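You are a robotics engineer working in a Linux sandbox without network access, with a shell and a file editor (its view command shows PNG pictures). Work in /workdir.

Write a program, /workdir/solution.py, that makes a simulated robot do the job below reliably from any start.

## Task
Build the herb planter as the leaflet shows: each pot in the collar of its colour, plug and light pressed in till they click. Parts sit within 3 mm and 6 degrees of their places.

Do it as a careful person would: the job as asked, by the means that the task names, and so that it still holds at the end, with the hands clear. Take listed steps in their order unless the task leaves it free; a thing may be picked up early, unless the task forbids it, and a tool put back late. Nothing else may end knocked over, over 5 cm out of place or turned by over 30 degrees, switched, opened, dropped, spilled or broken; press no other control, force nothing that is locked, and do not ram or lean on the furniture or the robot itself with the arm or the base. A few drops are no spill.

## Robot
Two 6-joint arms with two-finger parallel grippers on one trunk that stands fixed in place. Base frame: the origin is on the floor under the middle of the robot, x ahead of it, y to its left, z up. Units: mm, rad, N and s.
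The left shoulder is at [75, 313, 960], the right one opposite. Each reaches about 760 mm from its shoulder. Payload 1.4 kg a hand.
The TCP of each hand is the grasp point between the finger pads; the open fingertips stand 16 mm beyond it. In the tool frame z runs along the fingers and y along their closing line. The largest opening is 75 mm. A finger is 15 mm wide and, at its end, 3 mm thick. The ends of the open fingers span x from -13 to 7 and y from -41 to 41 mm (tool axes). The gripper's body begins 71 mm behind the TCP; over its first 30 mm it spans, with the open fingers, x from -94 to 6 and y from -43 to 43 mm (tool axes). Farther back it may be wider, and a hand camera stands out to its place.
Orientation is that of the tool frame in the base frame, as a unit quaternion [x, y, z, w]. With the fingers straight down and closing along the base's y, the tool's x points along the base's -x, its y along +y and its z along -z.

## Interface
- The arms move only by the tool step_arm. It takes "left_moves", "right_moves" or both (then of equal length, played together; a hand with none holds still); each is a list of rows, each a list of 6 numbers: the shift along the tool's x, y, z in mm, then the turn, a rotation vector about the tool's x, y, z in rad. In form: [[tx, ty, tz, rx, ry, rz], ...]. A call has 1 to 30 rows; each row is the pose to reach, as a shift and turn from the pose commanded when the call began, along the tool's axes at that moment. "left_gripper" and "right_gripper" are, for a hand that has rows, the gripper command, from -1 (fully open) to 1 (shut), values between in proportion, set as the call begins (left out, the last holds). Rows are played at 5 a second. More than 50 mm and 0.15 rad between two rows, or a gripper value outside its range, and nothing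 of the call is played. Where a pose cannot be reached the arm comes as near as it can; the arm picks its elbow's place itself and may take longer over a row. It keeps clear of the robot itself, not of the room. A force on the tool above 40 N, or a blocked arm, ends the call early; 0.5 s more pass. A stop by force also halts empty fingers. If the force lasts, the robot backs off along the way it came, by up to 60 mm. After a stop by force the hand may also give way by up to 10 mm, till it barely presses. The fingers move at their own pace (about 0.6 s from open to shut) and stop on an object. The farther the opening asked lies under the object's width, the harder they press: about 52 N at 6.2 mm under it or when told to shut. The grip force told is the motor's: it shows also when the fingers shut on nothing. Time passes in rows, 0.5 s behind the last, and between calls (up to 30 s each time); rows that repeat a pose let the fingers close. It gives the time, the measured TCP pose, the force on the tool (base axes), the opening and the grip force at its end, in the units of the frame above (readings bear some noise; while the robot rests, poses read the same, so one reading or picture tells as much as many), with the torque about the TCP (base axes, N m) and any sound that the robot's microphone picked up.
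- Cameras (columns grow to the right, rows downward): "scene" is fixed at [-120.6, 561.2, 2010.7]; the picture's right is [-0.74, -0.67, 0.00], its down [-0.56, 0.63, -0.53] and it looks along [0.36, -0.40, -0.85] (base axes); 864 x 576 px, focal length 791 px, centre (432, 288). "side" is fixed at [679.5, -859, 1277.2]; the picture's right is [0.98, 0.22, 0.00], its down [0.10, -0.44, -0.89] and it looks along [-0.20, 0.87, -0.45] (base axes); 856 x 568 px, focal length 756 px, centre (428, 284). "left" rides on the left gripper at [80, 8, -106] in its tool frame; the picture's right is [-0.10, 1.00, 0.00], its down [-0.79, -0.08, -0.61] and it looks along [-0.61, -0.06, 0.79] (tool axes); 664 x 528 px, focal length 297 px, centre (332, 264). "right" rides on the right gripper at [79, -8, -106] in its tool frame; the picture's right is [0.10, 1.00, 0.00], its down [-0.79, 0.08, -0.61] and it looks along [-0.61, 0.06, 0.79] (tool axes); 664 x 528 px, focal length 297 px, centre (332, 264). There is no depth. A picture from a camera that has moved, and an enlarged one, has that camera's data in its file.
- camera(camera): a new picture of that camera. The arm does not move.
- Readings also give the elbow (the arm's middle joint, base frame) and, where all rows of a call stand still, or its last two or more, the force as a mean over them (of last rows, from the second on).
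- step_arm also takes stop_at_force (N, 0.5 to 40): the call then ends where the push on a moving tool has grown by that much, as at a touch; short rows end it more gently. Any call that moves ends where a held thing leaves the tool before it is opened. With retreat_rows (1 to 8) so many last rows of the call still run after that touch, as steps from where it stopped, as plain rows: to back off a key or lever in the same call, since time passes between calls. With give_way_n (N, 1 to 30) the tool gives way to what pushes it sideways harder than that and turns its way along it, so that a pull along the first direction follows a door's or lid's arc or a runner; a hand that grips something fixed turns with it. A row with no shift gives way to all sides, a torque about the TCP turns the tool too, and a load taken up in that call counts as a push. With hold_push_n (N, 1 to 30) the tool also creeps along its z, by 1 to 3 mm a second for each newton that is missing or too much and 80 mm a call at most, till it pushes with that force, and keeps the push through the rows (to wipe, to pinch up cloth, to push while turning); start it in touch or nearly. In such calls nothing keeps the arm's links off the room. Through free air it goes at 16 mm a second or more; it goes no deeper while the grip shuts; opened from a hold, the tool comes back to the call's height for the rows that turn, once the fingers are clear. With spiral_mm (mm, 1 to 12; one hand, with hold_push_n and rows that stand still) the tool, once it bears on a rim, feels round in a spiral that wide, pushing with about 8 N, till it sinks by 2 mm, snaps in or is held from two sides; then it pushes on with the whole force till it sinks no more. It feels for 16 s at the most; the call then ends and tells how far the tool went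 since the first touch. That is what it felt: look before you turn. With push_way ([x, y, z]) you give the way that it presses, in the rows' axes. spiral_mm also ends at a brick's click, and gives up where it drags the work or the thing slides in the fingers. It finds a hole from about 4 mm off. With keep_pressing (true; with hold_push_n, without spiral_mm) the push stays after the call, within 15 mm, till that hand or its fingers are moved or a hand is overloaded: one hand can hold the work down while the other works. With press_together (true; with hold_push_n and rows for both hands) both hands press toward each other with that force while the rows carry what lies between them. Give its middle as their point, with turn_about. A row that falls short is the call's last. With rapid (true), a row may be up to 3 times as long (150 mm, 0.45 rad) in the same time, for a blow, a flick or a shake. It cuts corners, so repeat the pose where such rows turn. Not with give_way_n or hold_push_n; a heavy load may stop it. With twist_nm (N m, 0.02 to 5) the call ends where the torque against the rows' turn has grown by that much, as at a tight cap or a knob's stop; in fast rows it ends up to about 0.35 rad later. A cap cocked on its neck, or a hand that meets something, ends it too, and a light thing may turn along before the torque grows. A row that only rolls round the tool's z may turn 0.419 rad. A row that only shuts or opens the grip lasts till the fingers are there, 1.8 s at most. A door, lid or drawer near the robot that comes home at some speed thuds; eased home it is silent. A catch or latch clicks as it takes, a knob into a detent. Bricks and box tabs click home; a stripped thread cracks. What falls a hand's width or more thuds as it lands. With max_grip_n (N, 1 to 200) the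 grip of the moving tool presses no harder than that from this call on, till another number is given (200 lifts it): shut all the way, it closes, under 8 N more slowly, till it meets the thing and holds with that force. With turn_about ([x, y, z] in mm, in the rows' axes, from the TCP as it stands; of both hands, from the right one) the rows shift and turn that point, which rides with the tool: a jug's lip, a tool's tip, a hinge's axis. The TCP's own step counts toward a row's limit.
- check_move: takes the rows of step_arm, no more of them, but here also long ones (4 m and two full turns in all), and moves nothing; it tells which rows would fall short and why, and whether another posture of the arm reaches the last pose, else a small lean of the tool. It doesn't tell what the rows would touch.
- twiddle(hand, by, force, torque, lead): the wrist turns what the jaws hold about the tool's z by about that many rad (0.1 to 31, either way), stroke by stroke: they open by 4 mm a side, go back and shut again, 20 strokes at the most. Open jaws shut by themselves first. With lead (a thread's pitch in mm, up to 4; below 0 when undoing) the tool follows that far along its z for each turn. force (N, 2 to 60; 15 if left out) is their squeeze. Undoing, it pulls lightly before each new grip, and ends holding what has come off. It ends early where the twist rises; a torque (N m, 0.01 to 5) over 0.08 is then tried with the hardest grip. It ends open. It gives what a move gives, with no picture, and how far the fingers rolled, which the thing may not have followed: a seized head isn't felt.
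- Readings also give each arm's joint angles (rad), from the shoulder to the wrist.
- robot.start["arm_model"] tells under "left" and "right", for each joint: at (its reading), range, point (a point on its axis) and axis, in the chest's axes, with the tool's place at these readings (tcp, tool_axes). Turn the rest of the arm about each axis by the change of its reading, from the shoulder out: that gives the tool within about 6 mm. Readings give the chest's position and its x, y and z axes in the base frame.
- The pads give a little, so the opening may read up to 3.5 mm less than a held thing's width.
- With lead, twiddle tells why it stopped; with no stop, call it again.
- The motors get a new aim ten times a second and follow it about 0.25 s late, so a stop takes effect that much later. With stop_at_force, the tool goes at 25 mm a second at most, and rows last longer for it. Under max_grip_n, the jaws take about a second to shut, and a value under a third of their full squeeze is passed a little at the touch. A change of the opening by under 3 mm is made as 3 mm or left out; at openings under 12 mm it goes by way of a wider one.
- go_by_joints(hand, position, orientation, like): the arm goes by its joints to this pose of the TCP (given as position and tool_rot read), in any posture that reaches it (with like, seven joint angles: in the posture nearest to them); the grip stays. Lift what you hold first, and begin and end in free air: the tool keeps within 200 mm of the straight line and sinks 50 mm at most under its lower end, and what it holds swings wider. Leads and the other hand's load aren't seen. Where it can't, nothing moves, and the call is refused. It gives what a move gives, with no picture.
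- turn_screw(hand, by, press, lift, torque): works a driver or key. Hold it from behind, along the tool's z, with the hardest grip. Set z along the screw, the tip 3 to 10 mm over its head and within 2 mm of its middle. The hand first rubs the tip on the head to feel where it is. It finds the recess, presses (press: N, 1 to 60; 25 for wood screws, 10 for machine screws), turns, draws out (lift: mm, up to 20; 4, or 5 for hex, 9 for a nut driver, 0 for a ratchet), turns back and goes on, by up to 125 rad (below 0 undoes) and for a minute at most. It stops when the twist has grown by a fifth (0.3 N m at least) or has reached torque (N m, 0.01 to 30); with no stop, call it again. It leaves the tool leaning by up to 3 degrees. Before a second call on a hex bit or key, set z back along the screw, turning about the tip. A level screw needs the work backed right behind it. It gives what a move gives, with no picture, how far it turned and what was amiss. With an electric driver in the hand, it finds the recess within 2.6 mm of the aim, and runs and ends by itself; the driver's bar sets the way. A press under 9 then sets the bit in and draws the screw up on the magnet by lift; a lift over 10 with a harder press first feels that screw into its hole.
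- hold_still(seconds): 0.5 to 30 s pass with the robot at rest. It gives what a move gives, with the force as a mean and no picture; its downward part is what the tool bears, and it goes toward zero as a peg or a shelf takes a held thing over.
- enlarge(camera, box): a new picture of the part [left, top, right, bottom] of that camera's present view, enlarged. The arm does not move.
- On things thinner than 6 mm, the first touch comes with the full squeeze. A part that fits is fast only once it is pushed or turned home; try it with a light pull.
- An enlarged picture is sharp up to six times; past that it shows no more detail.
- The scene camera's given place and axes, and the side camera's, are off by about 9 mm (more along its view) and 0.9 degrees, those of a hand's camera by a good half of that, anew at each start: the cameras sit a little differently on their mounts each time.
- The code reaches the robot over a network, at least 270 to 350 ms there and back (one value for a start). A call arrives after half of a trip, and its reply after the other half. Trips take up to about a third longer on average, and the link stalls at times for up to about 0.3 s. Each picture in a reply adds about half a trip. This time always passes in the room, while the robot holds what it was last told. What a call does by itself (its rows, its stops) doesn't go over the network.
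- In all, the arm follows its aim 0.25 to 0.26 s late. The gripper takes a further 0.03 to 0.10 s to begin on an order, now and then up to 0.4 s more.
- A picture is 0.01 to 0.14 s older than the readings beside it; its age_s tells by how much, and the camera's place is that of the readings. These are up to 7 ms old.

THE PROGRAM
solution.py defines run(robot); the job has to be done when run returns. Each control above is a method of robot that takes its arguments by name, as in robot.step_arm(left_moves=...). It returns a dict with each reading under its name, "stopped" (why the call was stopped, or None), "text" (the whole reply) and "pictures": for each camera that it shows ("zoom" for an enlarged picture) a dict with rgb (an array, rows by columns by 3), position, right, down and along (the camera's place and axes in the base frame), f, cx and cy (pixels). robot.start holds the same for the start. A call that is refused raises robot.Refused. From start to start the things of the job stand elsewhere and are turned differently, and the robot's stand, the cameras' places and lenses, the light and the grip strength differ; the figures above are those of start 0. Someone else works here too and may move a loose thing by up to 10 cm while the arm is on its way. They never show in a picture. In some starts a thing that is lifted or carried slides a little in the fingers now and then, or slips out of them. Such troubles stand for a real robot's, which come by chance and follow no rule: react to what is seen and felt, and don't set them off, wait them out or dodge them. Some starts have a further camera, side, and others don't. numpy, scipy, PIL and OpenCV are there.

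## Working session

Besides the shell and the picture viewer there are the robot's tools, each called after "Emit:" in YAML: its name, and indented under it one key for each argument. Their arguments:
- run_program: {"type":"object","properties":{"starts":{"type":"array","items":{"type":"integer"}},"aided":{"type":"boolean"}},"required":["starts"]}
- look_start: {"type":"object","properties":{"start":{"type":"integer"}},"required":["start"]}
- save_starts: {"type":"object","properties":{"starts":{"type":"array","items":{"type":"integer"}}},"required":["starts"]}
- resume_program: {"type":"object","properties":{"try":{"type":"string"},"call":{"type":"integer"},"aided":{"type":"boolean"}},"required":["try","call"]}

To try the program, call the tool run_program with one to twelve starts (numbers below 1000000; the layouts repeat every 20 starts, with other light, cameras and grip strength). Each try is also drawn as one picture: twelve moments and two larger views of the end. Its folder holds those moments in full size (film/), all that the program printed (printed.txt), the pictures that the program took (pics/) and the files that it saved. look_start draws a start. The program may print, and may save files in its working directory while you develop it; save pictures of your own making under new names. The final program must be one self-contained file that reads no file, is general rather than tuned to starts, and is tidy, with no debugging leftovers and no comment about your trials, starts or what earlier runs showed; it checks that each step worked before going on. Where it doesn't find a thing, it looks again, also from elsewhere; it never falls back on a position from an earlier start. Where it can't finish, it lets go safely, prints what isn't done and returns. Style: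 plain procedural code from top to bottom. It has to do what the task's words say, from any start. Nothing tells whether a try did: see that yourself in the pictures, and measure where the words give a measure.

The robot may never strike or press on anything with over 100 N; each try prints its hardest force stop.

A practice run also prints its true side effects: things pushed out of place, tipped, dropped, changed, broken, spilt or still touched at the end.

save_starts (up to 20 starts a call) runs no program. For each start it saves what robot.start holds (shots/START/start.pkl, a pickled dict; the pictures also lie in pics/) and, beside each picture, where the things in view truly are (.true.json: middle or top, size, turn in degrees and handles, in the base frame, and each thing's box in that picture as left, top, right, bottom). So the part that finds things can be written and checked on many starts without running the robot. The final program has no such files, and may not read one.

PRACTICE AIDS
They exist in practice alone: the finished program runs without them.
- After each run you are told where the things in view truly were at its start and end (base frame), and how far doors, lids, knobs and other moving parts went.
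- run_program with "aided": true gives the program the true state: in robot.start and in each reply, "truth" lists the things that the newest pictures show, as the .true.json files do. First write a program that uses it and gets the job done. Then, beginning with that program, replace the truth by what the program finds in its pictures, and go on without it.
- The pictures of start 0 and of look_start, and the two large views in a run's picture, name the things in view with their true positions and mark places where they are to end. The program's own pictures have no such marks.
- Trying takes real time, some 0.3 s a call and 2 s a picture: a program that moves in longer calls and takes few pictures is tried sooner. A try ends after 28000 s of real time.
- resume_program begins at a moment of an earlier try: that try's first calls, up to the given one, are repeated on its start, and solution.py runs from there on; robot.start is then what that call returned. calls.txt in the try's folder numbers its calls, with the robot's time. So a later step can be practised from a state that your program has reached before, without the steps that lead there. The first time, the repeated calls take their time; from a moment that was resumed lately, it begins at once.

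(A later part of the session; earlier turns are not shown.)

```bash
cd /workdir; cat src/p1_model.py src/p2_world.py
```

```text
"""Builds the herb planter: deck, four pots, water gauge, filler plug, light.

The parts' shapes are known; where they are is found in the pictures. Every look
fits the shapes' edges to the pictures, and so corrects the parts' poses, the
cameras' poses and the arms' joint errors together. Units: mm, rad, N.
"""
import collections
import contextlib
import functools
import itertools

import cv2
import numpy as np
from scipy.spatial import ConvexHull
from scipy.spatial.transform import Rotation

DEG = np.pi / 180
UP = np.array([0., 0., 1.])


class Trouble(Exception):
    """A step that cannot be finished."""


# ---------------------------------------------------------------- poses (4 x 4 matrices)

def turn(vector):
    return cv2.Rodrigues(np.array(vector, float))[0]


def pose(position=(0, 0, 0), axes=np.eye(3)):
    T = np.eye(4)
    T[:3, :3], T[:3, 3] = axes, position
    return T


def upright(x, y, z, yaw=0.):
    return pose((x, y, z), turn([0, 0, yaw]))


def inverse(T):
    return pose(-T[:3, :3].T @ T[:3, 3], T[:3, :3].T)


def carried(T, points):
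    return np.asarray(points, float) @ T[:3, :3].T + T[:3, 3]


def shifted(T, by):
    return pose(T[:3, 3] + by, T[:3, :3])


def as_step(T):
    """A pose as six numbers: its shift and its rotation vector."""
    return np.r_[T[:3, 3], Rotation.from_matrix(T[:3, :3]).as_rotvec()]


def unit(v):
    return v / np.maximum(np.linalg.norm(v, axis=-1, keepdims=True), 1e-9)


def tilt_of(T):
    return np.arccos(np.clip(T[2, 2], -1, 1))


# ---------------------------------------------------------------- shapes

def hull(colour, corners, bevel=0.):
    """A convex solid: the hull of the corners, grown by the bevel."""
    corners = np.array(corners, float)
    h = ConvexHull(corners)
    edges = [corners[np.delete(h.simplices[i], k)]
             for i, near in enumerate(h.neighbors) for k, j in enumerate(near)
             if i < j and h.equations[i, :3] @ h.equations[j, :3] < .9999]
    middle = corners.mean(0)
    return dict(colour=colour, bevel=bevel, edges=edges, middle=middle,
                planes=np.unique(h.equations.round(6), axis=0) - [0, 0, 0, bevel],
                radius=np.linalg.norm(corners - middle, axis=1).max() + 2 * bevel)


def box(colour, xs, ys, zs, bevel=0.):
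    spans = [(min(span) + bevel, max(span) - bevel) for span in (xs, ys, zs)]
    return hull(colour, list(itertools.product(*spans)), bevel)


def drum(colour, zs, radii, bore=0., at=(0, 0), bevel=0.):
    """An upright cylinder or cone, with a bore if one is given."""
    radii = np.broadcast_to(radii, 2).astype(float)
    return dict(colour=colour, bevel=bevel, zs=zs, radii=radii, bore=bore,
                middle=np.r_[at, np.mean(zs)], radius=np.hypot(radii.max(), (zs[1] - zs[0]) / 2))


def ring(radius, z, count=16, at=(0, 0)):
    a = np.arange(count) * 2 * np.pi / count
    return np.c_[at[0] + radius * np.cos(a), at[1] + radius * np.sin(a), np.full(count, z)]


def frame(half_x, half_y, z, at=(0, 0), pitch=20):
    xs, ys = (np.linspace(-h, h, int(2 * h / pitch) + 2) for h in (half_x, half_y))
    points = [(x, y, z) for x in xs for y in ys if abs(x) == half_x or abs(y) == half_y]
    return np.array(points) + np.r_[at, 0]


# Each part's origin is the middle of its foot. The x of trough and deck points to the
# end with the small holes, their y to the back, where the light's socket is.
COLLARS = {"green": (-125, 0), "purple": (-60, 0), "yellow": (5, 0), "orange": (70, 0)}
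POTS = {"parsley pot": "orange", "chive pot": "yellow", "thyme pot": "purple", "basil pot": "green"}
ROUND = (*POTS, "gauge", "plug")
GAUGE_HOLE, PLUG_HOLE, SOCKET = (133, 20), (133, -20), (0, 60.4)
RIM, LEDGE, PLATE, COLLAR, BUSH = 70, 62, 5, 14, 9
BOARD, BOARD_THICKNESS = np.array([395, 165]), 11


def part_shapes():
    shapes = {
        "board": [box("board", *np.outer(BOARD, (-1, 1)), (-BOARD_THICKNESS, 0), .5)],
        "trough": [box("white", (-165, 165), (-50, -46), (0, RIM), 1),
                   box("white", (-165, 165), (46, 50), (0, RIM), 1),
                   box("white", (-165, -161), (-50, 50), (0, RIM), 1),
                   box("white", (161, 165), (-50, 50), (0, RIM), 1),
                   box("white", (-163, 163), (-48, 48), (0, 4)),
                   box("white", (-14.4, 14.4), (49, 70.8), (25, RIM), .5)],
        "deck": [box("deck", (-160, 160), (-45, 45), (0, PLATE))],
        "deck holder": [box("wood", (x - 5, x + 5), (-40, 40), (0, 11.9)) for x in (-92.5, 37.5)],
        "plug": [drum("blue", (0, 8), (9.2, 10), bevel=.3), drum("blue", (8, 21.2), 13.3, bevel=1)],
        "gauge": [drum("white", (0, 45), 6, bevel=.5), drum("white", (45, 58), 10.5, bevel=.5),
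                  drum("glass", (58, 85.6), 6, bevel=.5)],
        "gauge holder": [drum("wood", (0, 46), 13.6, bevel=.5)],
        "light": [box("metal", (-9.8, 9.8), (-5.9, 5.9), (0, 170.5), .8),
                  box("white", (-9.8, 9.8), (-50, 5.9), (170.5, 180), 2),
                  box("white", (-95.1, 95.1), (-76.2, -45), (168.4, 182.2), 5)],
        "light holder": [box("wood", (-16, 16), (-14.5, 14.5), (0, 35), .5)]}
    for pot, colour in POTS.items():
        shapes["deck"] += [drum("dark", (0, PLATE - .01), 22.1, 22, COLLARS[colour]),
                           drum(colour, (PLATE, COLLAR), 25.9, 22, COLLARS[colour], .4)]
        shapes[pot] = [drum(colour, (0, 45), (16.5, 21.3)), drum(colour, (45, 60), 25.45, 22.3, bevel=.5),
                       drum("soil", (46, 57), 22.4)]
    for at, bore in ((GAUGE_HOLE, 6.5), (PLUG_HOLE, 10.5)):
        shapes["deck"] += [drum("dark", (0, BUSH - .5), bore + .1, bore, at),
                           drum("deck", (PLATE, BUSH), bore + 4, bore + .05, at)]
    shapes["deck"][0]["holes"] = [(s["middle"], s["bore"]) for s in shapes["deck"] if s["colour"] == "dark"]
    return shapes


# Corners of a finger's pieces: x and z in the tool frame, and the finger's thickness there.
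FINGER_END = [(-5, 16, 2.6), (5.3, 16, 2.6), (-16, 5, 4.8), (4.8, -8, 7.4), (-25.5, -8, 7.4)]
FINGER_MIDDLE = [(5, -8, 7.6), (-27, -8, 7.6), (7, -38, 22), (-60, -38, 18)]
FINGER_ROOT = [(7, -38, 22), (-60, -38, 18), (7, -66, 32), (-98, -66, 28), (-98, -52, 22)]
HAND_BODY = [box("robot", (-96, 8), (-46, 46), (-92, -66)), box("robot", (-92, -4), (-38, 38), (-205, -92)),
             box("robot", (-10, 80), (-14, 14), (-130, -114)), box("robot", (84, 104), (-24, 24), (-136, -108))]
LINKS = [box("robot", (-45, 45), (-42, 42), (-45, 310)), box("robot", (-75, 40), (-45, 45), (-45, 290)),
         hull("robot", [(x, y, z) for x, z in ((45, -38), (45, 110), (-108, 110), (-108, 35), (-55, -38))
                        for y in (-45, 45)])]


@functools.lru_cache(None)
def hand_shapes(opening):
    return [hull(colour, [(x, side * (opening / 2 + y), z) for x, z, thick in corners for y in (0, thick)])
            for colour, corners in (("finger", FINGER_END), ("robot", FINGER_MIDDLE), ("robot", FINGER_ROOT))
            for side in (1, -1)] + HAND_BODY


# Colours: log brightness and its spread; log red/green and log blue/green; their spread
# along and across the way of growing saturation. The vivid ones would pale in bright
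# light, so for them the cameras' squeezing of the highlights is undone first.
VIVID = {"green": (4.7, .7, -.7, -.86, .18, .09), "purple": (4.7, .7, .47, .67, .15, .09),
         "yellow": (5., .65, .36, -1.46, .24, .1), "orange": (4.8, .65, 1.03, -.88, .18, .1),
         "blue": (4.9, .6, -.67, .68, .15, .09)}
COLOURS = {"white": (5.4, .22, .01, -.03, .05, .045), "deck": (4.7, .42, .03, -.03, .05, .045),
           "dark": (3.7, .35, .02, -.04, .09, .06), "finger": (3.9, .4, .02, -.02, .08, .06),
           "board": (4.9, .4, .16, -.25, .06, .045), "wood": (4.9, .3, .24, -.44, .07, .045),
           "soil": (4.3, .4, .17, -.22, .09, .06), "red": (4.9, .35, .55, -.03, .16, .07), **VIVID}


def part_marks():
    """For each part: groups of points that show a colour (True) or do not show it (False)."""
    round_bar, round_arm = frame(104, 26, 176, (0, -60.6), 12), frame(19, 24, 176, (0, -8), 8)
    marks = {
        "board": [("board", True, frame(385, 155, 0, pitch=30)), ("board", False, frame(412, 182, 0, pitch=30))],
        "trough": [("white", True, np.vstack([frame(161, 46, RIM), frame(161, 46, 3)])),
                   ("white", False, np.vstack([frame(172, 57, RIM), frame(172, 57, 0)]))],
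        "deck": [(colour, True, ring(24, COLLAR, at=at)) for colour, at in COLLARS.items()]
        + [("deck", True, frame(154, 39, PLATE))],
        "plug": [("blue", True, np.vstack([ring(10, 21, 8), ring(5, 15, 4)])), ("blue", False, ring(22, 16))],
        "gauge": [("white", True, ring(8, 57, 8)), ("red", True, ring(1, 70, 3)),
                  ("white", False, ring(20, 52)), ("red", False, ring(13, 70))],
        "light": [("white", True, frame(89, 11, 180, (0, -60.6), 12)), ("white", True, frame(5, 18, 178, (0, -18), 8)),
                  ("white", False, round_bar[(np.abs(round_bar[:, 0]) > 19) | (round_bar[:, 1] < -60)]),
                  ("white", False, round_arm[round_arm[:, 1] > -30])],
        "gauge holder": [("wood", True, np.vstack([ring(9, 12, 6), ring(9, 28, 6)]))],
        "light holder": [("wood", True, np.vstack([frame(12, 11, 12), frame(13, 12, 30)]))]}
    for pot, colour in POTS.items():
        marks[pot] = [(colour, True, ring(24, 59)), (colour, False, ring(14, 60)), (colour, False, ring(36, 56)),
                      ("soil", True, ring(15, 58))]
    return marks


MARKS = part_marks()
# The round parts as they lie on their sides over a point of the board, their tops toward x.
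LYING = {name: pose((0, 0, height), turn([0, (90 - slope) * DEG, 0]))
         for name, height, slope in (("plug", 13.3, 0), ("gauge", 8, 3), *[(pot, 16.2, 11.2) for pot in POTS])}


def ray_to_solid(solid, eye, ways):
    """How far each ray goes till it meets the solid (inf where it misses)."""
    if "planes" in solid:
        normals, offsets = solid["planes"][:, :3], solid["planes"][:, 3]
        slope = ways @ normals.T + 1e-12
        t = -(normals @ eye + offsets) / slope
        enter, leave = np.where(slope < 0, t, -np.inf).max(1), np.where(slope > 0, t, np.inf).min(1)
        met = (enter < leave) & (enter > 0)
        for middle, bore in solid.get("holes", ()):
            met &= np.linalg.norm((eye + enter[:, None] * ways - middle)[:, :2], axis=1) > bore + .01
        return np.where(met, enter, np.inf)
    (z0, z1), (r0, r1), bore = solid["zs"], solid["radii"], solid["bore"]
    eye = eye - np.r_[solid["middle"][:2], z0]
    found = []
    for z, radius in ((0, r0), (z1 - z0, r1)):
        t = (z - eye[2]) / (ways[:, 2] + 1e-12)
        off = np.linalg.norm(eye[:2] + t[:, None] * ways[:, :2], axis=1)
        found.append(np.where((off <= radius) & (off >= bore), t, np.inf))
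    for radius, taper, sign in ((r0, (r1 - r0) / (z1 - z0), -1), (bore, 0, 1))[:2 if bore else 1]:
        level = radius + taper * eye[2]
        a = ways[:, 0] ** 2 + ways[:, 1] ** 2 - (taper * ways[:, 2]) ** 2 + 1e-12
        b = ways[:, :2] @ eye[:2] - taper * level * ways[:, 2]
        root = b * b - a * (eye[:2] @ eye[:2] - level * level)
        t = (-b + sign * np.sqrt(np.maximum(root, 0))) / a
        z = eye[2] + t * ways[:, 2]
        found.append(np.where((root > 0) & (z >= 0) & (z <= z1 - z0), t, np.inf))
    return np.where(np.array(found) > 0, found, np.inf).min(0)


def distance_to_solid(solid, points):
    """About how far each point lies outside the solid (below 0: inside)."""
    if "planes" in solid:
        over = points @ solid["planes"][:, :3].T + solid["planes"][:, 3]
    else:
        off = np.linalg.norm(points[:, :2] - solid["middle"][:2], axis=1)
        over = np.c_[off - np.interp(points[:, 2], solid["zs"], solid["radii"]),
                     solid["zs"][0] - points[:, 2], points[:, 2] - solid["zs"][1]]
    two = np.sort(over, axis=1)[:, -2:]
    return np.where(two[:, 0] > 0, np.minimum(np.hypot(*two.T), 1.25 * two[:, 1]), two[:, 1])


def edge_points(solid, eye, pitch):
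    """Points along the solid's edges and outline as seen from the eye: places, tangents, edge numbers."""
    bevel, lines, runs = solid["bevel"], solid.get("edges", []), []
    if "zs" in solid:
        (z0, z1), (r0, r1), bore, at = solid["zs"], solid["radii"], solid["bore"], solid["middle"][:2]
        ends = [(r0 - bevel, z0 + bevel), (r1 - bevel, z1 - bevel)]
        for radius, z in ends + [(bore + bevel, z) for _, z in ends if bore]:
            circle = ring(1, 0, max(12, int(2 * np.pi * radius / pitch)))
            runs.append((circle * radius + np.r_[at, z], np.cross(UP, circle)))
        e = eye - np.r_[at, z0]
        half = np.arccos(np.clip((r0 + (r1 - r0) / (z1 - z0) * e[2]) / np.hypot(*e[:2]), -1, 1))
        lines = [np.array([np.r_[at + radius * np.array([np.cos(a), np.sin(a)]), z] for radius, z in ends])
                 for a in np.arctan2(e[1], e[0]) + np.array([-half, half])]
    for a, b in lines:
        count = max(2, int(np.linalg.norm(b - a) / pitch))
        share = (np.arange(count) + .5) / count * .92 + .04
        runs.append((a + share[:, None] * (b - a), np.tile(unit(b - a), (count, 1))))
    return (np.vstack([r[0] for r in runs]), np.vstack([r[1] for r in runs]),
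            np.concatenate([np.full(len(r[0]), k) for k, r in enumerate(runs)]))


# ---------------------------------------------------------------- the arms

SIDES = {"left": 1, "right": -1}
OTHER = {"left": "right", "right": "left"}
UPPER_ARM, FOREARM, FOREARM_SLANT = 264., np.hypot(245, 60), np.arctan2(60, 245)
SHOULDER_OUT, WRIST, WRIST_TO_TCP = 20., 74., np.array([44., 0, 166.3])
TOOL_AHEAD = np.array([[0, 0, 1], [0, 1, 0], [-1, 0, 0.]])
JOINT_LOW = np.array([-2.4, -1.4, .72, -1.42, -1.4, -1.93])    # for planning: the elbow keeps some bend
JOINT_HIGH = np.array([2.4, 1.9, 2.6, 1.42, 1.4, 1.93])
JOINT_SPARE = np.array([.1, .1, .36, .1, .1, .1])              # how much farther the joints may be commanded


def arm_chain(hand, q):
    """The tool's pose at the joint angles q, and each joint's point and axis."""
    mount = POSE[hand + " mount"]
    base = mount[:3, :3] @ turn([0, 0, q[0]])
    upper = base @ turn([0, q[1], 0])
    fore = upper @ turn([0, q[2] - FOREARM_SLANT, 0])
    wrist = upper @ turn([0, q[2] + q[3] - np.pi / 2, 0])
    tool = wrist @ turn([0, 0, q[4]]) @ TOOL_AHEAD @ turn([0, 0, q[5]])
    points = np.cumsum([mount[:3, 3], base[:, 0] * SHOULDER_OUT, upper[:, 2] * UPPER_ARM, fore[:, 2] * FOREARM,
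                        wrist[:, 0] * WRIST, np.zeros(3)], axis=0)
    axes = np.array([base[:, 2], base[:, 1], base[:, 1], base[:, 1], wrist[:, 2], tool[:, 2]])
    return pose(points[5] + tool @ WRIST_TO_TCP, tool), points, axes


def arm_solids(hand, q, opening):
    """The hand's and the arm's solids, as (pose, solid)."""
    T, points, axes = arm_chain(hand, q)
    solids = [(T, solid) for solid in hand_shapes(round(opening, 1))]
    for start, end, link in zip(points[1:], points[2:], LINKS):
< truncated lines 297-474 >
... np.array(picture["rgb"].shape[1::-1])
    return (pixels > border).all(-1) & (pixels < size - 1 - border).all(-1) & (depth > 15)


def close_up(robot, camera, point, radius):
    """An enlarged picture of what lies within the radius round the point."""
    view = LAST_VIEW[camera]
    size = np.array(view["rgb"].shape[1::-1])
    middle, depth = pixels_of(view, point)
    half = size / 2 * np.clip(2 * radius * view["f"] / max(depth, 1) / size[1], 1 / 5, 1)
    middle = np.clip(middle, half, size - half)
    reply = robot.enlarge(camera=camera, box=[int(v) for v in np.r_[middle - half, middle + half]])
    return dict(reply["pictures"]["zoom"], camera=camera)


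def first_hits(eye, ways, solids):
    """For each ray: the distance to the first solid, and that solid's number (-1: none)."""
    nearest, number = np.full(len(ways), np.inf), np.full(len(ways), -1)
    for k, (T, solid) in enumerate(solids):
        to_middle = carried(T, solid["middle"]) - eye
        near = np.nonzero(to_middle @ to_middle - (ways @ to_middle) ** 2 < (solid["radius"] + .5) ** 2)[0]
        if len(near):
            t = ray_to_solid(solid, carried(inverse(T), eye), ways[near] @ T[:3, :3])
            first = t < nearest[near]
            nearest[near[first]], number[near[first]] = t[first], k
    return nearest, number


def rays_through(picture, pixels):
    flat = (pixels - [picture["cx"] - .5, picture["cy"] - .5]) / picture["f"]
    return unit(np.c_[flat, np.ones(len(flat))]) @ where(picture["camera"] + " camera")[:3, :3].T


def colour_gap(rgb, colour):
    """How unlike the colour each pixel is, in spreads. Glass, metal and the unknown look like anything."""
    if colour not in COLOURS:
        return np.full(rgb.shape[:-1], 2.5)
    bright, bright_spread, red, blue, along, across = COLOURS[colour]
    logs = np.log(rgb + 12.) - (np.log(1 - rgb / 272) / 2 if colour in VIVID else 0)
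    a, b = logs[..., 0] - logs[..., 1] - red, logs[..., 2] - logs[..., 1] - blue
    c, s = unit(np.array([red, blue]))
    return np.sqrt(((logs.mean(-1) - bright) / bright_spread) ** 2
                   + ((a * c + b * s) / along) ** 2 + ((b * c - a * s) / across) ** 2)


def sample(image, pixels):
    pixels = pixels.astype(np.float32)
    return cv2.remap(image, pixels[..., 0], pixels[..., 1], cv2.INTER_LINEAR)


def expected_edges(picture, names):
    """Points where the picture should show a colour edge of the named things, as a dict of arrays."""
    C = where(picture["camera"] + " camera")
    eye, rows = C[:3, 3], []
    owners, solids = zip(*[(name, solid) for name in [*SIDES, *placed_things()] for solid in solids_of(name)])
    for number, (name, (T, solid)) in enumerate(zip(owners, solids)):
        if name not in names or solid["colour"] == "robot":
            continue
        own_eye = carried(inverse(T), eye)
        pitch = np.clip(7 * np.linalg.norm(own_eye - solid["middle"]) / picture["f"], 1.2, 8)
        points, tangents, edge = edge_points(solid, own_eye, pitch)
        for sign in (1, -1):
            outward = sign * unit(np.cross(tangents, points - own_eye))
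            X = carried(T, points + solid["bevel"] * outward)
            columns = [X, tangents @ T[:3, :3].T, outward @ T[:3, :3].T, np.abs(outward[:, :2]).argmax(1),
                       edge + 40 * number, *[np.full(len(X), v) for v in (number, solid["bevel"], THINGS.index(name))]]
            shown = in_picture(picture, X)
            rows.append([column[shown] for column in columns])
    X, tangents, outward, facing, edge, number, bevel, thing = (np.concatenate(column) for column in zip(*rows))
    pixel, depth = pixels_of(picture, X)
    normal = unit(pixels_of(picture, X + .1 * tangents)[0] - pixel) @ [[0, 1], [-1, 0]]
    normal *= np.sign(((pixels_of(picture, X + .1 * outward)[0] - pixel) * normal).sum(1))[:, None]
    scale, far = picture["f"] / depth, np.linalg.norm(X - eye, axis=1)
    aside = np.maximum(1., (.3 + .45 * bevel) * scale)[:, None] * normal
    t, hit = first_hits(eye, rays_through(picture, np.vstack([pixel - aside, pixel + aside, pixel])), solids)
    t, hit = t.reshape(3, -1), hit.reshape(3, -1)
    inner, outer = np.array([s["colour"] for _, s in solids] + ["unknown"])[hit[:2]]
    unhidden = ((hit[0] == number) & (np.abs(t[0] - far) < 25 + 5 * bevel)
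                & (t[1] > far - 6 - 4 * bevel) & (t[2] > far - 2 - 4 * bevel))
    telling = (inner != outer) & (inner != "dark") & ~np.isin(outer, ["robot", "finger"])
    shaded = ((inner == "white") | (outer == "white")) & (inner != "glass") & (np.abs(t[1] - far) < 4 + 4 * bevel)
    table = dict(X=X, pixel=pixel, normal=normal, scale=scale, edge=edge, thing=thing, facing=facing,
                 inner=inner, outer=outer)
    return {key: value[unhidden & telling & ~shaded] for key, value in table.items()}


def edge_candidates(picture, edges, reach, most=5):
    """The likeliest real edges across each expected one, as offsets in pixels and merits,
    and whether the picture shows a wrong colour on its inner side."""
    if "smooth" not in picture:
        picture["smooth"] = cv2.GaussianBlur(picture["rgb"].astype(np.float32), (0, 0), .7)
    steps = np.arange(-np.ceil(reach.max()) - 4, np.ceil(reach.max()) + 4.1, .5)
    line = edges["pixel"][:, None] + steps[None, :, None] * edges["normal"][:, None]
    along = (edges["normal"] @ [[0, 1], [-1, 0]])[:, None]
    rgb = sum(sample(picture["smooth"], line + k * along) for k in (-1.3, 0, 1.3)) / 3
    gaps = np.zeros((2,) + rgb.shape[:2])
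    for gap, colours in zip(gaps, (edges["inner"], edges["outer"])):
        for colour in set(colours):
            gap[colours == colour] = np.minimum(colour_gap(rgb[colours == colour], colour), 9)
    strength = np.linalg.norm(rgb[:, 5:-1] - rgb[:, 1:-5], axis=2)
    before, here, after = strength[:, :-2], strength[:, 1:-1], strength[:, 2:]
    inside, outside = gaps[:, :, :-8], gaps[:, :, 8:]
    change = outside[0] - inside[0] + inside[1] - outside[1]
    change[~np.isin(edges["inner"], list(COLOURS))] += 1.5
    change[(edges["inner"] == "white") & (edges["outer"] == "unknown")] += 1.2
    merit = (np.clip(change / 4, 0, 1) * np.clip((here - 8) / 25, 0, 1)
             / (1 + (inside[0] / 4.5) ** 4) / (1 + (outside[1] / 6) ** 4))
    merit *= (here >= before) & (here > after) & (np.abs(steps[4:-4]) <= reach[:, None])
    offset = steps[4:-4] + .25 * np.clip((before - after) / np.minimum(before - 2 * here + after, -1e-6), -1, 1)
    best = np.argsort(-merit, axis=1)[:, :most]
    wrong = gaps[0][:, (steps > -4) & (steps < -1)].min(1) > 4.5
    return np.take_along_axis(offset, best, 1), np.take_along_axis(merit, best, 1), wrong


def pixel_slopes(picture, edges):
    """How far each expected edge moves across itself, in pixels, with each unknown."""
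    camera = picture["camera"] + " camera"
    C = where(camera)
    local = carried(inverse(C), edges["X"])
    g = np.c_[edges["normal"], -(edges["normal"] * local[:, :2]).sum(1) / local[:, 2]] @ C[:3, :3].T
    g = np.c_[g, np.cross(edges["X"], g)] * edges["scale"][:, None]
    slopes = np.zeros((len(g), len(DOUBT)))
    for k in set(edges["thing"]):
        slopes[edges["thing"] == k] = g[edges["thing"] == k] @ (twists(THINGS[k]) - twists(camera))
    return slopes


def best_match(A, offsets, merits, noise, weight, done, widely):
    """Finds the change y that brings the most edges (A y) onto candidates; y + done has a unit prior."""
    def refine(y, blurs):
        for blur in blurs:
            spread = np.hypot(noise, blur * np.linalg.norm(A, axis=1))
            miss = offsets - (A @ y)[:, None]
            pull = merits / (1 + (miss / (2 * spread[:, None])) ** 2) ** 2
            w = pull.max(1) * weight / spread ** 2
            target = np.take_along_axis(offsets, pull.argmax(1)[:, None], 1)[:, 0]
            information = A.T @ (A * w[:, None]) + np.eye(len(y))
            y = np.linalg.solve(information, A.T @ (w * target) - done)
        return 3 * (pull.max(1) * weight).sum() - ((y + done) ** 2).sum() / 2, y, information

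    guesses = np.zeros((1, A.shape[1]))
    if widely and A.shape[1] > 1:       # the last two unknowns move the edges most: try them on a grid
        grid = np.mgrid[-3.6:3.7:.2, -3.6:3.7:.2].reshape(2, -1).T
        spread = np.hypot(noise, .1 * np.linalg.norm(A, axis=1) + .3 * np.linalg.norm(A[:, :-2], axis=1))
        misses = np.float32(offsets.T / spread)[:, None] - np.float32(grid @ A[:, -2:].T / spread)
        scores = ((np.float32(merits.T)[:, None] / (1 + misses ** 2)).max(0) @ weight).reshape(37, 37)
        peaks = np.argsort(-(scores * (scores == cv2.dilate(scores, np.ones((3, 3))))).ravel())
        guesses = np.vstack([guesses, np.random.default_rng(0).normal(size=(30, A.shape[1]))])
        guesses[1:19, -2:] = grid[peaks[[0] * 6 + [1] * 3 + list(range(9))]]
        guesses[10:19, :-2] = 0
    found = [refine(guesses[0], [.03, .01, 0, 0])] + [refine(y, [.3, .2, .1, .06, .03, .01, 0, 0]) for y in guesses]
    return max(found, key=lambda f: f[0])[1:]


def fit(pictures, names, rounds=3):
    """Corrects the world by the pictures.

    Gives for each named thing a match in each picture: how many of its edge points showed, how many should have,
    and how many are belied by the colour (rows), of those that face along its x and its y (columns)."""
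    before, scales = snapshot(), np.sqrt(np.diag(DOUBT)) + 1e-9
    values, vectors = np.linalg.eigh(DOUBT / np.outer(scales, scales))
    root = scales[:, None] * vectors[:, values > 1e-9] * np.sqrt(values[values > 1e-9])
    done, left_over = np.zeros(root.shape[1]), np.eye(root.shape[1])
    matches = np.zeros((len(THINGS), len(pictures), 3, 2))
    for round_ in range(rounds):
        rows = []
        for number, picture in enumerate(pictures):
            edges = expected_edges(picture, names)
            if len(edges["X"]) < 5:
                continue
            A = pixel_slopes(picture, edges) @ root
            noise = np.hypot(.3, .15 * edges["scale"])
            spread = np.linalg.norm(A, axis=1) * .4 ** round_
            offsets, merits, wrong = edge_candidates(picture, edges, np.minimum(3 * spread + 3 * noise + 1.5, 90))
            _, group, count = np.unique(edges["edge"], return_inverse=True, return_counts=True)
            labels = np.c_[edges["thing"], np.full(len(A), number), edges["facing"]]
            rows.append((A, offsets, merits, wrong, noise, count[group] ** -.5, labels))
        if not rows:
            return dict(zip(THINGS, matches))
        A, offsets, merits, wrong, noise, weight, labels = (np.concatenate(column) for column in zip(*rows))
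        values, vectors = np.linalg.eigh(A.T @ (A * (weight / noise ** 2)[:, None]))
        seen = vectors[:, values > .01]
        y, information = best_match(A @ seen, offsets, merits, noise, weight, done @ seen, round_ == 0)
        correct(root @ seen @ y)
        done += seen @ y
        left_over = np.eye(len(done)) + seen @ (np.linalg.inv(information) - np.eye(len(y))) @ seen.T
    DOUBT[:] = root @ left_over @ root.T
    found = ((np.abs(offsets - (A @ seen @ y)[:, None]) < 3 * noise[:, None]) & (merits > .15)).any(1)
    if found.mean() < .33:
        restore(before)
    for row, counted in enumerate((found, 1, wrong & ~found)):
        np.add.at(matches[:, :, row], tuple(labels.T), counted)
    return dict(zip(THINGS, matches))


def share(name, matches):
    """The share of the thing's edge points that showed; if it is not round, on its worse side."""
    found, expected, _ = np.sum(matches, 0)
    return found.sum() / (expected.sum() + 10) if name in ROUND else min(found / (expected + 5))


def is_gone(name, matches):
    """Whether enough of the thing should show and does not, and no single picture shows it well."""
    found, expected, wrong = np.sum(matches, (0, 2))
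    return (wrong + .25 * (expected - found - wrong) > .7 * found + 9
            and all(share(name, [match]) < .55 for match in matches))


def evidence(picture, colour):
    """A function of points: how well the picture shows the colour there, and whether they are in view.

    What the things found so far account for counts little."""
    height, width = picture["rgb"].shape[:2]
    pixels, eye = np.mgrid[2:width:4, 2:height:4].T, where(picture["camera"] + " camera")[:3, 3]
    solids = solids_of(*SIDES, *placed_things())
    far, hit = first_hits(eye, rays_through(picture, pixels.reshape(-1, 2)), solids)
    shown = np.array([s["colour"] for _, s in solids] + ["unknown"])[hit].reshape(pixels.shape[:2])
    known = cv2.resize(cv2.dilate(np.uint8(shown == colour), np.ones((3, 3))), (width, height))
    likeness = np.float32(np.where(known, .35, 1) / (1 + (colour_gap(picture["rgb"], colour) / 2.8) ** 6))
    far = np.float32(np.minimum(far, 9999)).reshape(shown.shape)
    far = cv2.resize(far, (width, height), interpolation=cv2.INTER_NEAREST)

    def at(points):
        pixels = pixels_of(picture, points)[0]
        in_view = in_picture(picture, points) & (np.linalg.norm(points - eye, axis=-1) < sample(far, pixels) + 30)
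        return np.float32([sample(likeness, pixels) * in_view, in_view])

    return at


def search(pictures, marks, base, half_size, pitch, headings):
    """The poses that best explain the marks' colours in the pictures, best first, as (score, pose).

    They are sought on the plane of the pose `base`, within half_size round its origin."""
    points = np.vstack([group for _, _, group in marks])
    pad = int(np.hypot(points[:, 0], points[:, 1]).max() / pitch) + 2
    nx, ny = (int(h / pitch) for h in half_size)
    grid = np.stack(np.meshgrid(np.arange(-nx - pad, nx + pad + 1), np.arange(-ny - pad, ny + pad + 1), [0],
                                indexing="ij"), -1)[:, :, 0] * float(pitch)
    layers = {}
    for colour in {mark[0] for mark in marks}:
        views = [evidence(picture, colour) for picture in pictures]
        for z in {z for mark in marks if mark[0] == colour for z in mark[2][:, 2]}:
            shows, in_view = np.stack([view(carried(base, grid + z * UP)) for view in views], 1)
            layers[colour, z, True] = (shows.sum(0) + .05) / (in_view.sum(0) + .2)
            layers[colour, z, False] = np.maximum((in_view - shows).max(0), .5 * (1 - in_view.max(0)))
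    found = []
    for heading in headings:
        score = 1.
        for colour, shows, group in marks:
            cells = np.round(group @ turn([0, 0, heading]).T / pitch).astype(int) + pad
            score = score * sum(layers[colour, z, shows][i:i + 2 * nx + 1, j:j + 2 * ny + 1]
                                for (i, j, _), z in zip(cells, group[:, 2])) / len(group)
        for _ in range(3):
            i, j = np.unravel_index(score.argmax(), score.shape)
            T = base @ upright((i - nx) * pitch, (j - ny) * pitch, 0, heading)
            found.append((score[i, j] ** (1 / len(marks)), T))
            score[max(i - 8, 0):i + 9, max(j - 8, 0):j + 9] = 0
    return sorted(found, key=lambda f: -f[0])
```

```bash
cd /workdir; sed -n 292,322p src/p1_model.py; sed -n 1,150p src/p2_world.py
```

```text
def arm_solids(hand, q, opening):
    """The hand's and the arm's solids, as (pose, solid)."""
    T, points, axes = arm_chain(hand, q)
    solids = [(T, solid) for solid in hand_shapes(round(opening, 1))]
    for start, end, link in zip(points[1:], points[2:], LINKS):
        along = unit(end - start)
        solids.append((pose(start, np.c_[np.cross(axes[1], along), axes[1], along]), link))
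    return solids


def joints_for(hand, T):
    """Joint angles for a tool pose; out of reach, the elbow comes out straight."""
    T = inverse(POSE[hand + " mount"]) @ T
    w = T[:3, 3] - T[:3, :3] @ WRIST_TO_TCP
    swing = np.arctan2(w[1], w[0])
    tool = turn([0, 0, -swing]) @ T[:3, :3]
    pitch, yaw = np.arctan2(-tool[2, 2], tool[0, 2]), np.arcsin(np.clip(tool[1, 2], -1, 1))
    rest = (turn([0, pitch, 0]) @ turn([0, 0, yaw]) @ TOOL_AHEAD).T @ tool
    out, up = np.hypot(w[0], w[1]) - SHOULDER_OUT - WRIST * np.cos(pitch), w[2] + WRIST * np.sin(pitch)
    bend = np.arccos(np.clip((out ** 2 + up ** 2 - UPPER_ARM ** 2 - FOREARM ** 2) / (2 * UPPER_ARM * FOREARM), -1, 1))
    shoulder = np.arctan2(out, up) - np.arctan2(FOREARM * np.sin(bend), UPPER_ARM + FOREARM * np.cos(bend))
    elbow = bend + FOREARM_SLANT
    return np.array([swing, shoulder, elbow, pitch - shoulder - elbow + np.pi / 2, yaw,
                     np.arctan2(rest[1, 0], rest[0, 0])])


def leaning(heading, lean):
    """Tool axes with the closing line level and the fingers leaning from straight down toward the heading."""
    return turn([0, 0, heading]) @ turn([0, -lean, 0]) @ np.diag([-1., 1, -1])


# ---------------------------------------------------------------- what is known of the world
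# Every thing has a pose in its parent's frame and six unknowns (for an arm: its joint
# errors). DOUBT is the covariance of all the unknowns.

THINGS = ["left", "right", "left mount", "right mount", "left camera", "right camera", "scene camera", "side camera",
          *part_shapes()]
SLOT = {name: slice(6 * k, 6 * k + 6) for k, name in enumerate(THINGS)}
DOUBT = np.zeros((6 * len(THINGS),) * 2)
POSE, PARENT, SHAPES = {}, {}, {}
READ, JOINTS, JOINT_ERROR, COMMAND, SAG, LAST_VIEW = {}, {}, {}, {}, {}, {}
HEARD = []


def where(name):
    if name in SIDES:
        return arm_chain(name, JOINTS[name] + JOINT_ERROR[name])[0]
    return POSE[name] if PARENT[name] is None else where(PARENT[name]) @ POSE[name]


def twists(name):
    """How the thing moves (speed at the base's origin, turn) with each unknown."""
    if name in SIDES:
        motion = twists(name + " mount")
        _, points, axes = arm_chain(name, JOINTS[name] + JOINT_ERROR[name])
        motion[:, SLOT[name]] = np.vstack([np.cross(points, axes).T, axes.T])
        return motion
    motion = twists(PARENT[name]) if PARENT[name] else np.zeros((6, len(DOUBT)))
    T = where(name)
    motion[:, SLOT[name]] = np.block([[T[:3, :3], np.cross(T[:3, 3], T[:3, :3].T).T], [np.zeros((3, 3)), T[:3, :3]]])
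    return motion


def loosen(name, shift, angle):
    """Admits that the thing may have moved by so many mm and degrees (one number, or one for each axis)."""
    DOUBT[SLOT[name], SLOT[name]] += np.diag(np.r_[np.broadcast_to(shift, 3), np.broadcast_to(angle, 3) * DEG] ** 2)


def set_thing(name, parent, T, shift, angle):
    """Puts a thing at the pose T (base frame); from now on it moves with the parent."""
    PARENT[name], POSE[name] = parent, inverse(where(parent)) @ T if parent else T
    DOUBT[SLOT[name], :] = DOUBT[:, SLOT[name]] = 0
    loosen(name, shift, angle)


def forget(name):
    POSE.pop(name, None)
    PARENT.pop(name, None)


def is_known(name):
    return name is None or name in SIDES or name in POSE and is_known(PARENT[name])


def placed_things():
    return [name for name in SHAPES if is_known(name)]


def solids_at(name, T):
    return [(T, solid) for solid in SHAPES[name]]


def solids_of(*names):
    """The solids of these things and arms, as (pose, solid)."""
    solids = []
    for name in names:
        if name in SIDES:
            solids += arm_solids(name, JOINTS[name] + JOINT_ERROR[name], READ[name + "_grip_width"])
        else:
            solids += solids_at(name, where(name))
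    return solids


def correct(change):
    for name in THINGS:
        step = change[SLOT[name]]
        if name in SIDES:
            JOINT_ERROR[name] = JOINT_ERROR[name] + step
        elif name in POSE:
            POSE[name] = POSE[name] @ pose(step[:3], turn(step[3:]))


def snapshot():
    return dict(POSE), dict(PARENT), dict(JOINT_ERROR), DOUBT.copy()


def restore(state):
    for table, saved in zip((POSE, PARENT, JOINT_ERROR), state):
        table.clear()
        table.update(saved)
    DOUBT[:] = state[3]


def take_readings(reply):
    READ.update(reply)
    HEARD.append(reply["text"])
    for hand, side in SIDES.items():
        q = reply[hand + "_joint angles"]
        q = np.array([-side * q[0], q[1], q[3], q[4], side * (q[5] - np.pi / 2), -side * q[6]])
        moved = np.abs(q - JOINTS.get(hand, q))
        DOUBT[SLOT[hand], SLOT[hand]] += np.diag((np.minimum(moved, .004) * [.4, .4, .4, .7, .7, .7]) ** 2
                                                 + moved * .004 ** 2)
        JOINTS[hand] = q


def camera_pose(picture):
    axes = Rotation.from_matrix(np.c_[picture["right"], picture["down"], picture["along"]])
    return pose(picture["position"], axes.as_matrix())


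def start_world(start):
    for table in (POSE, PARENT, SHAPES, READ, JOINTS, LAST_VIEW, HEARD):
        table.clear()
    DOUBT[:] = 0
    SHAPES.update(part_shapes())
    for hand in SIDES:
        points = np.array(start["arm_model"][hand]["point"])
        shoulder = np.r_[points[0, :2], points[1, 2]] + start["chest position"]
        set_thing(hand + " mount", None, pose(shoulder), 12, (.4, 1, 0))
        loosen(hand, np.array([.7, 1, 1]) * DEG, (3, 2, 2.2))
        JOINT_ERROR[hand], SAG[hand] = np.zeros(6), np.zeros(6)
    take_readings(start)
    for hand in SIDES:
        COMMAND[hand] = JOINTS[hand]
        drift = twists(hand)[:3] + np.cross(twists(hand)[3:].T, where(hand)[:3, 3]).T
        DOUBT[:] -= DOUBT @ drift.T @ np.linalg.inv(drift @ DOUBT @ drift.T + 5 ** 2 * np.eye(3)) @ drift @ DOUBT
    for camera, picture in start["pictures"].items():
        on_hand = camera in SIDES
        set_thing(camera + " camera", camera if on_hand else None, camera_pose(picture),
                  (5, 5, 8) if on_hand else (9, 9, 14), .45 if on_hand else .8)
        LAST_VIEW[camera] = dict(picture, camera=camera)


# ---------------------------------------------------------------- pictures

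FOUND = .42     # the share of a thing's edges that must show


def photograph(robot, camera):
    LAST_VIEW[camera] = dict(robot.camera(camera=camera)["pictures"][camera], camera=camera)
    return LAST_VIEW[camera]


def pixels_of(picture, points):
    """Column, row and depth of points (base frame) in the picture."""
    local = carried(inverse(where(picture["camera"] + " camera")), points)
    centre = np.array([picture["cx"], picture["cy"]]) - .5
    return local[..., :2] / np.maximum(local[..., 2:], 1.) * picture["f"] + centre, local[..., 2]


def in_picture(picture, points, border=3):
```

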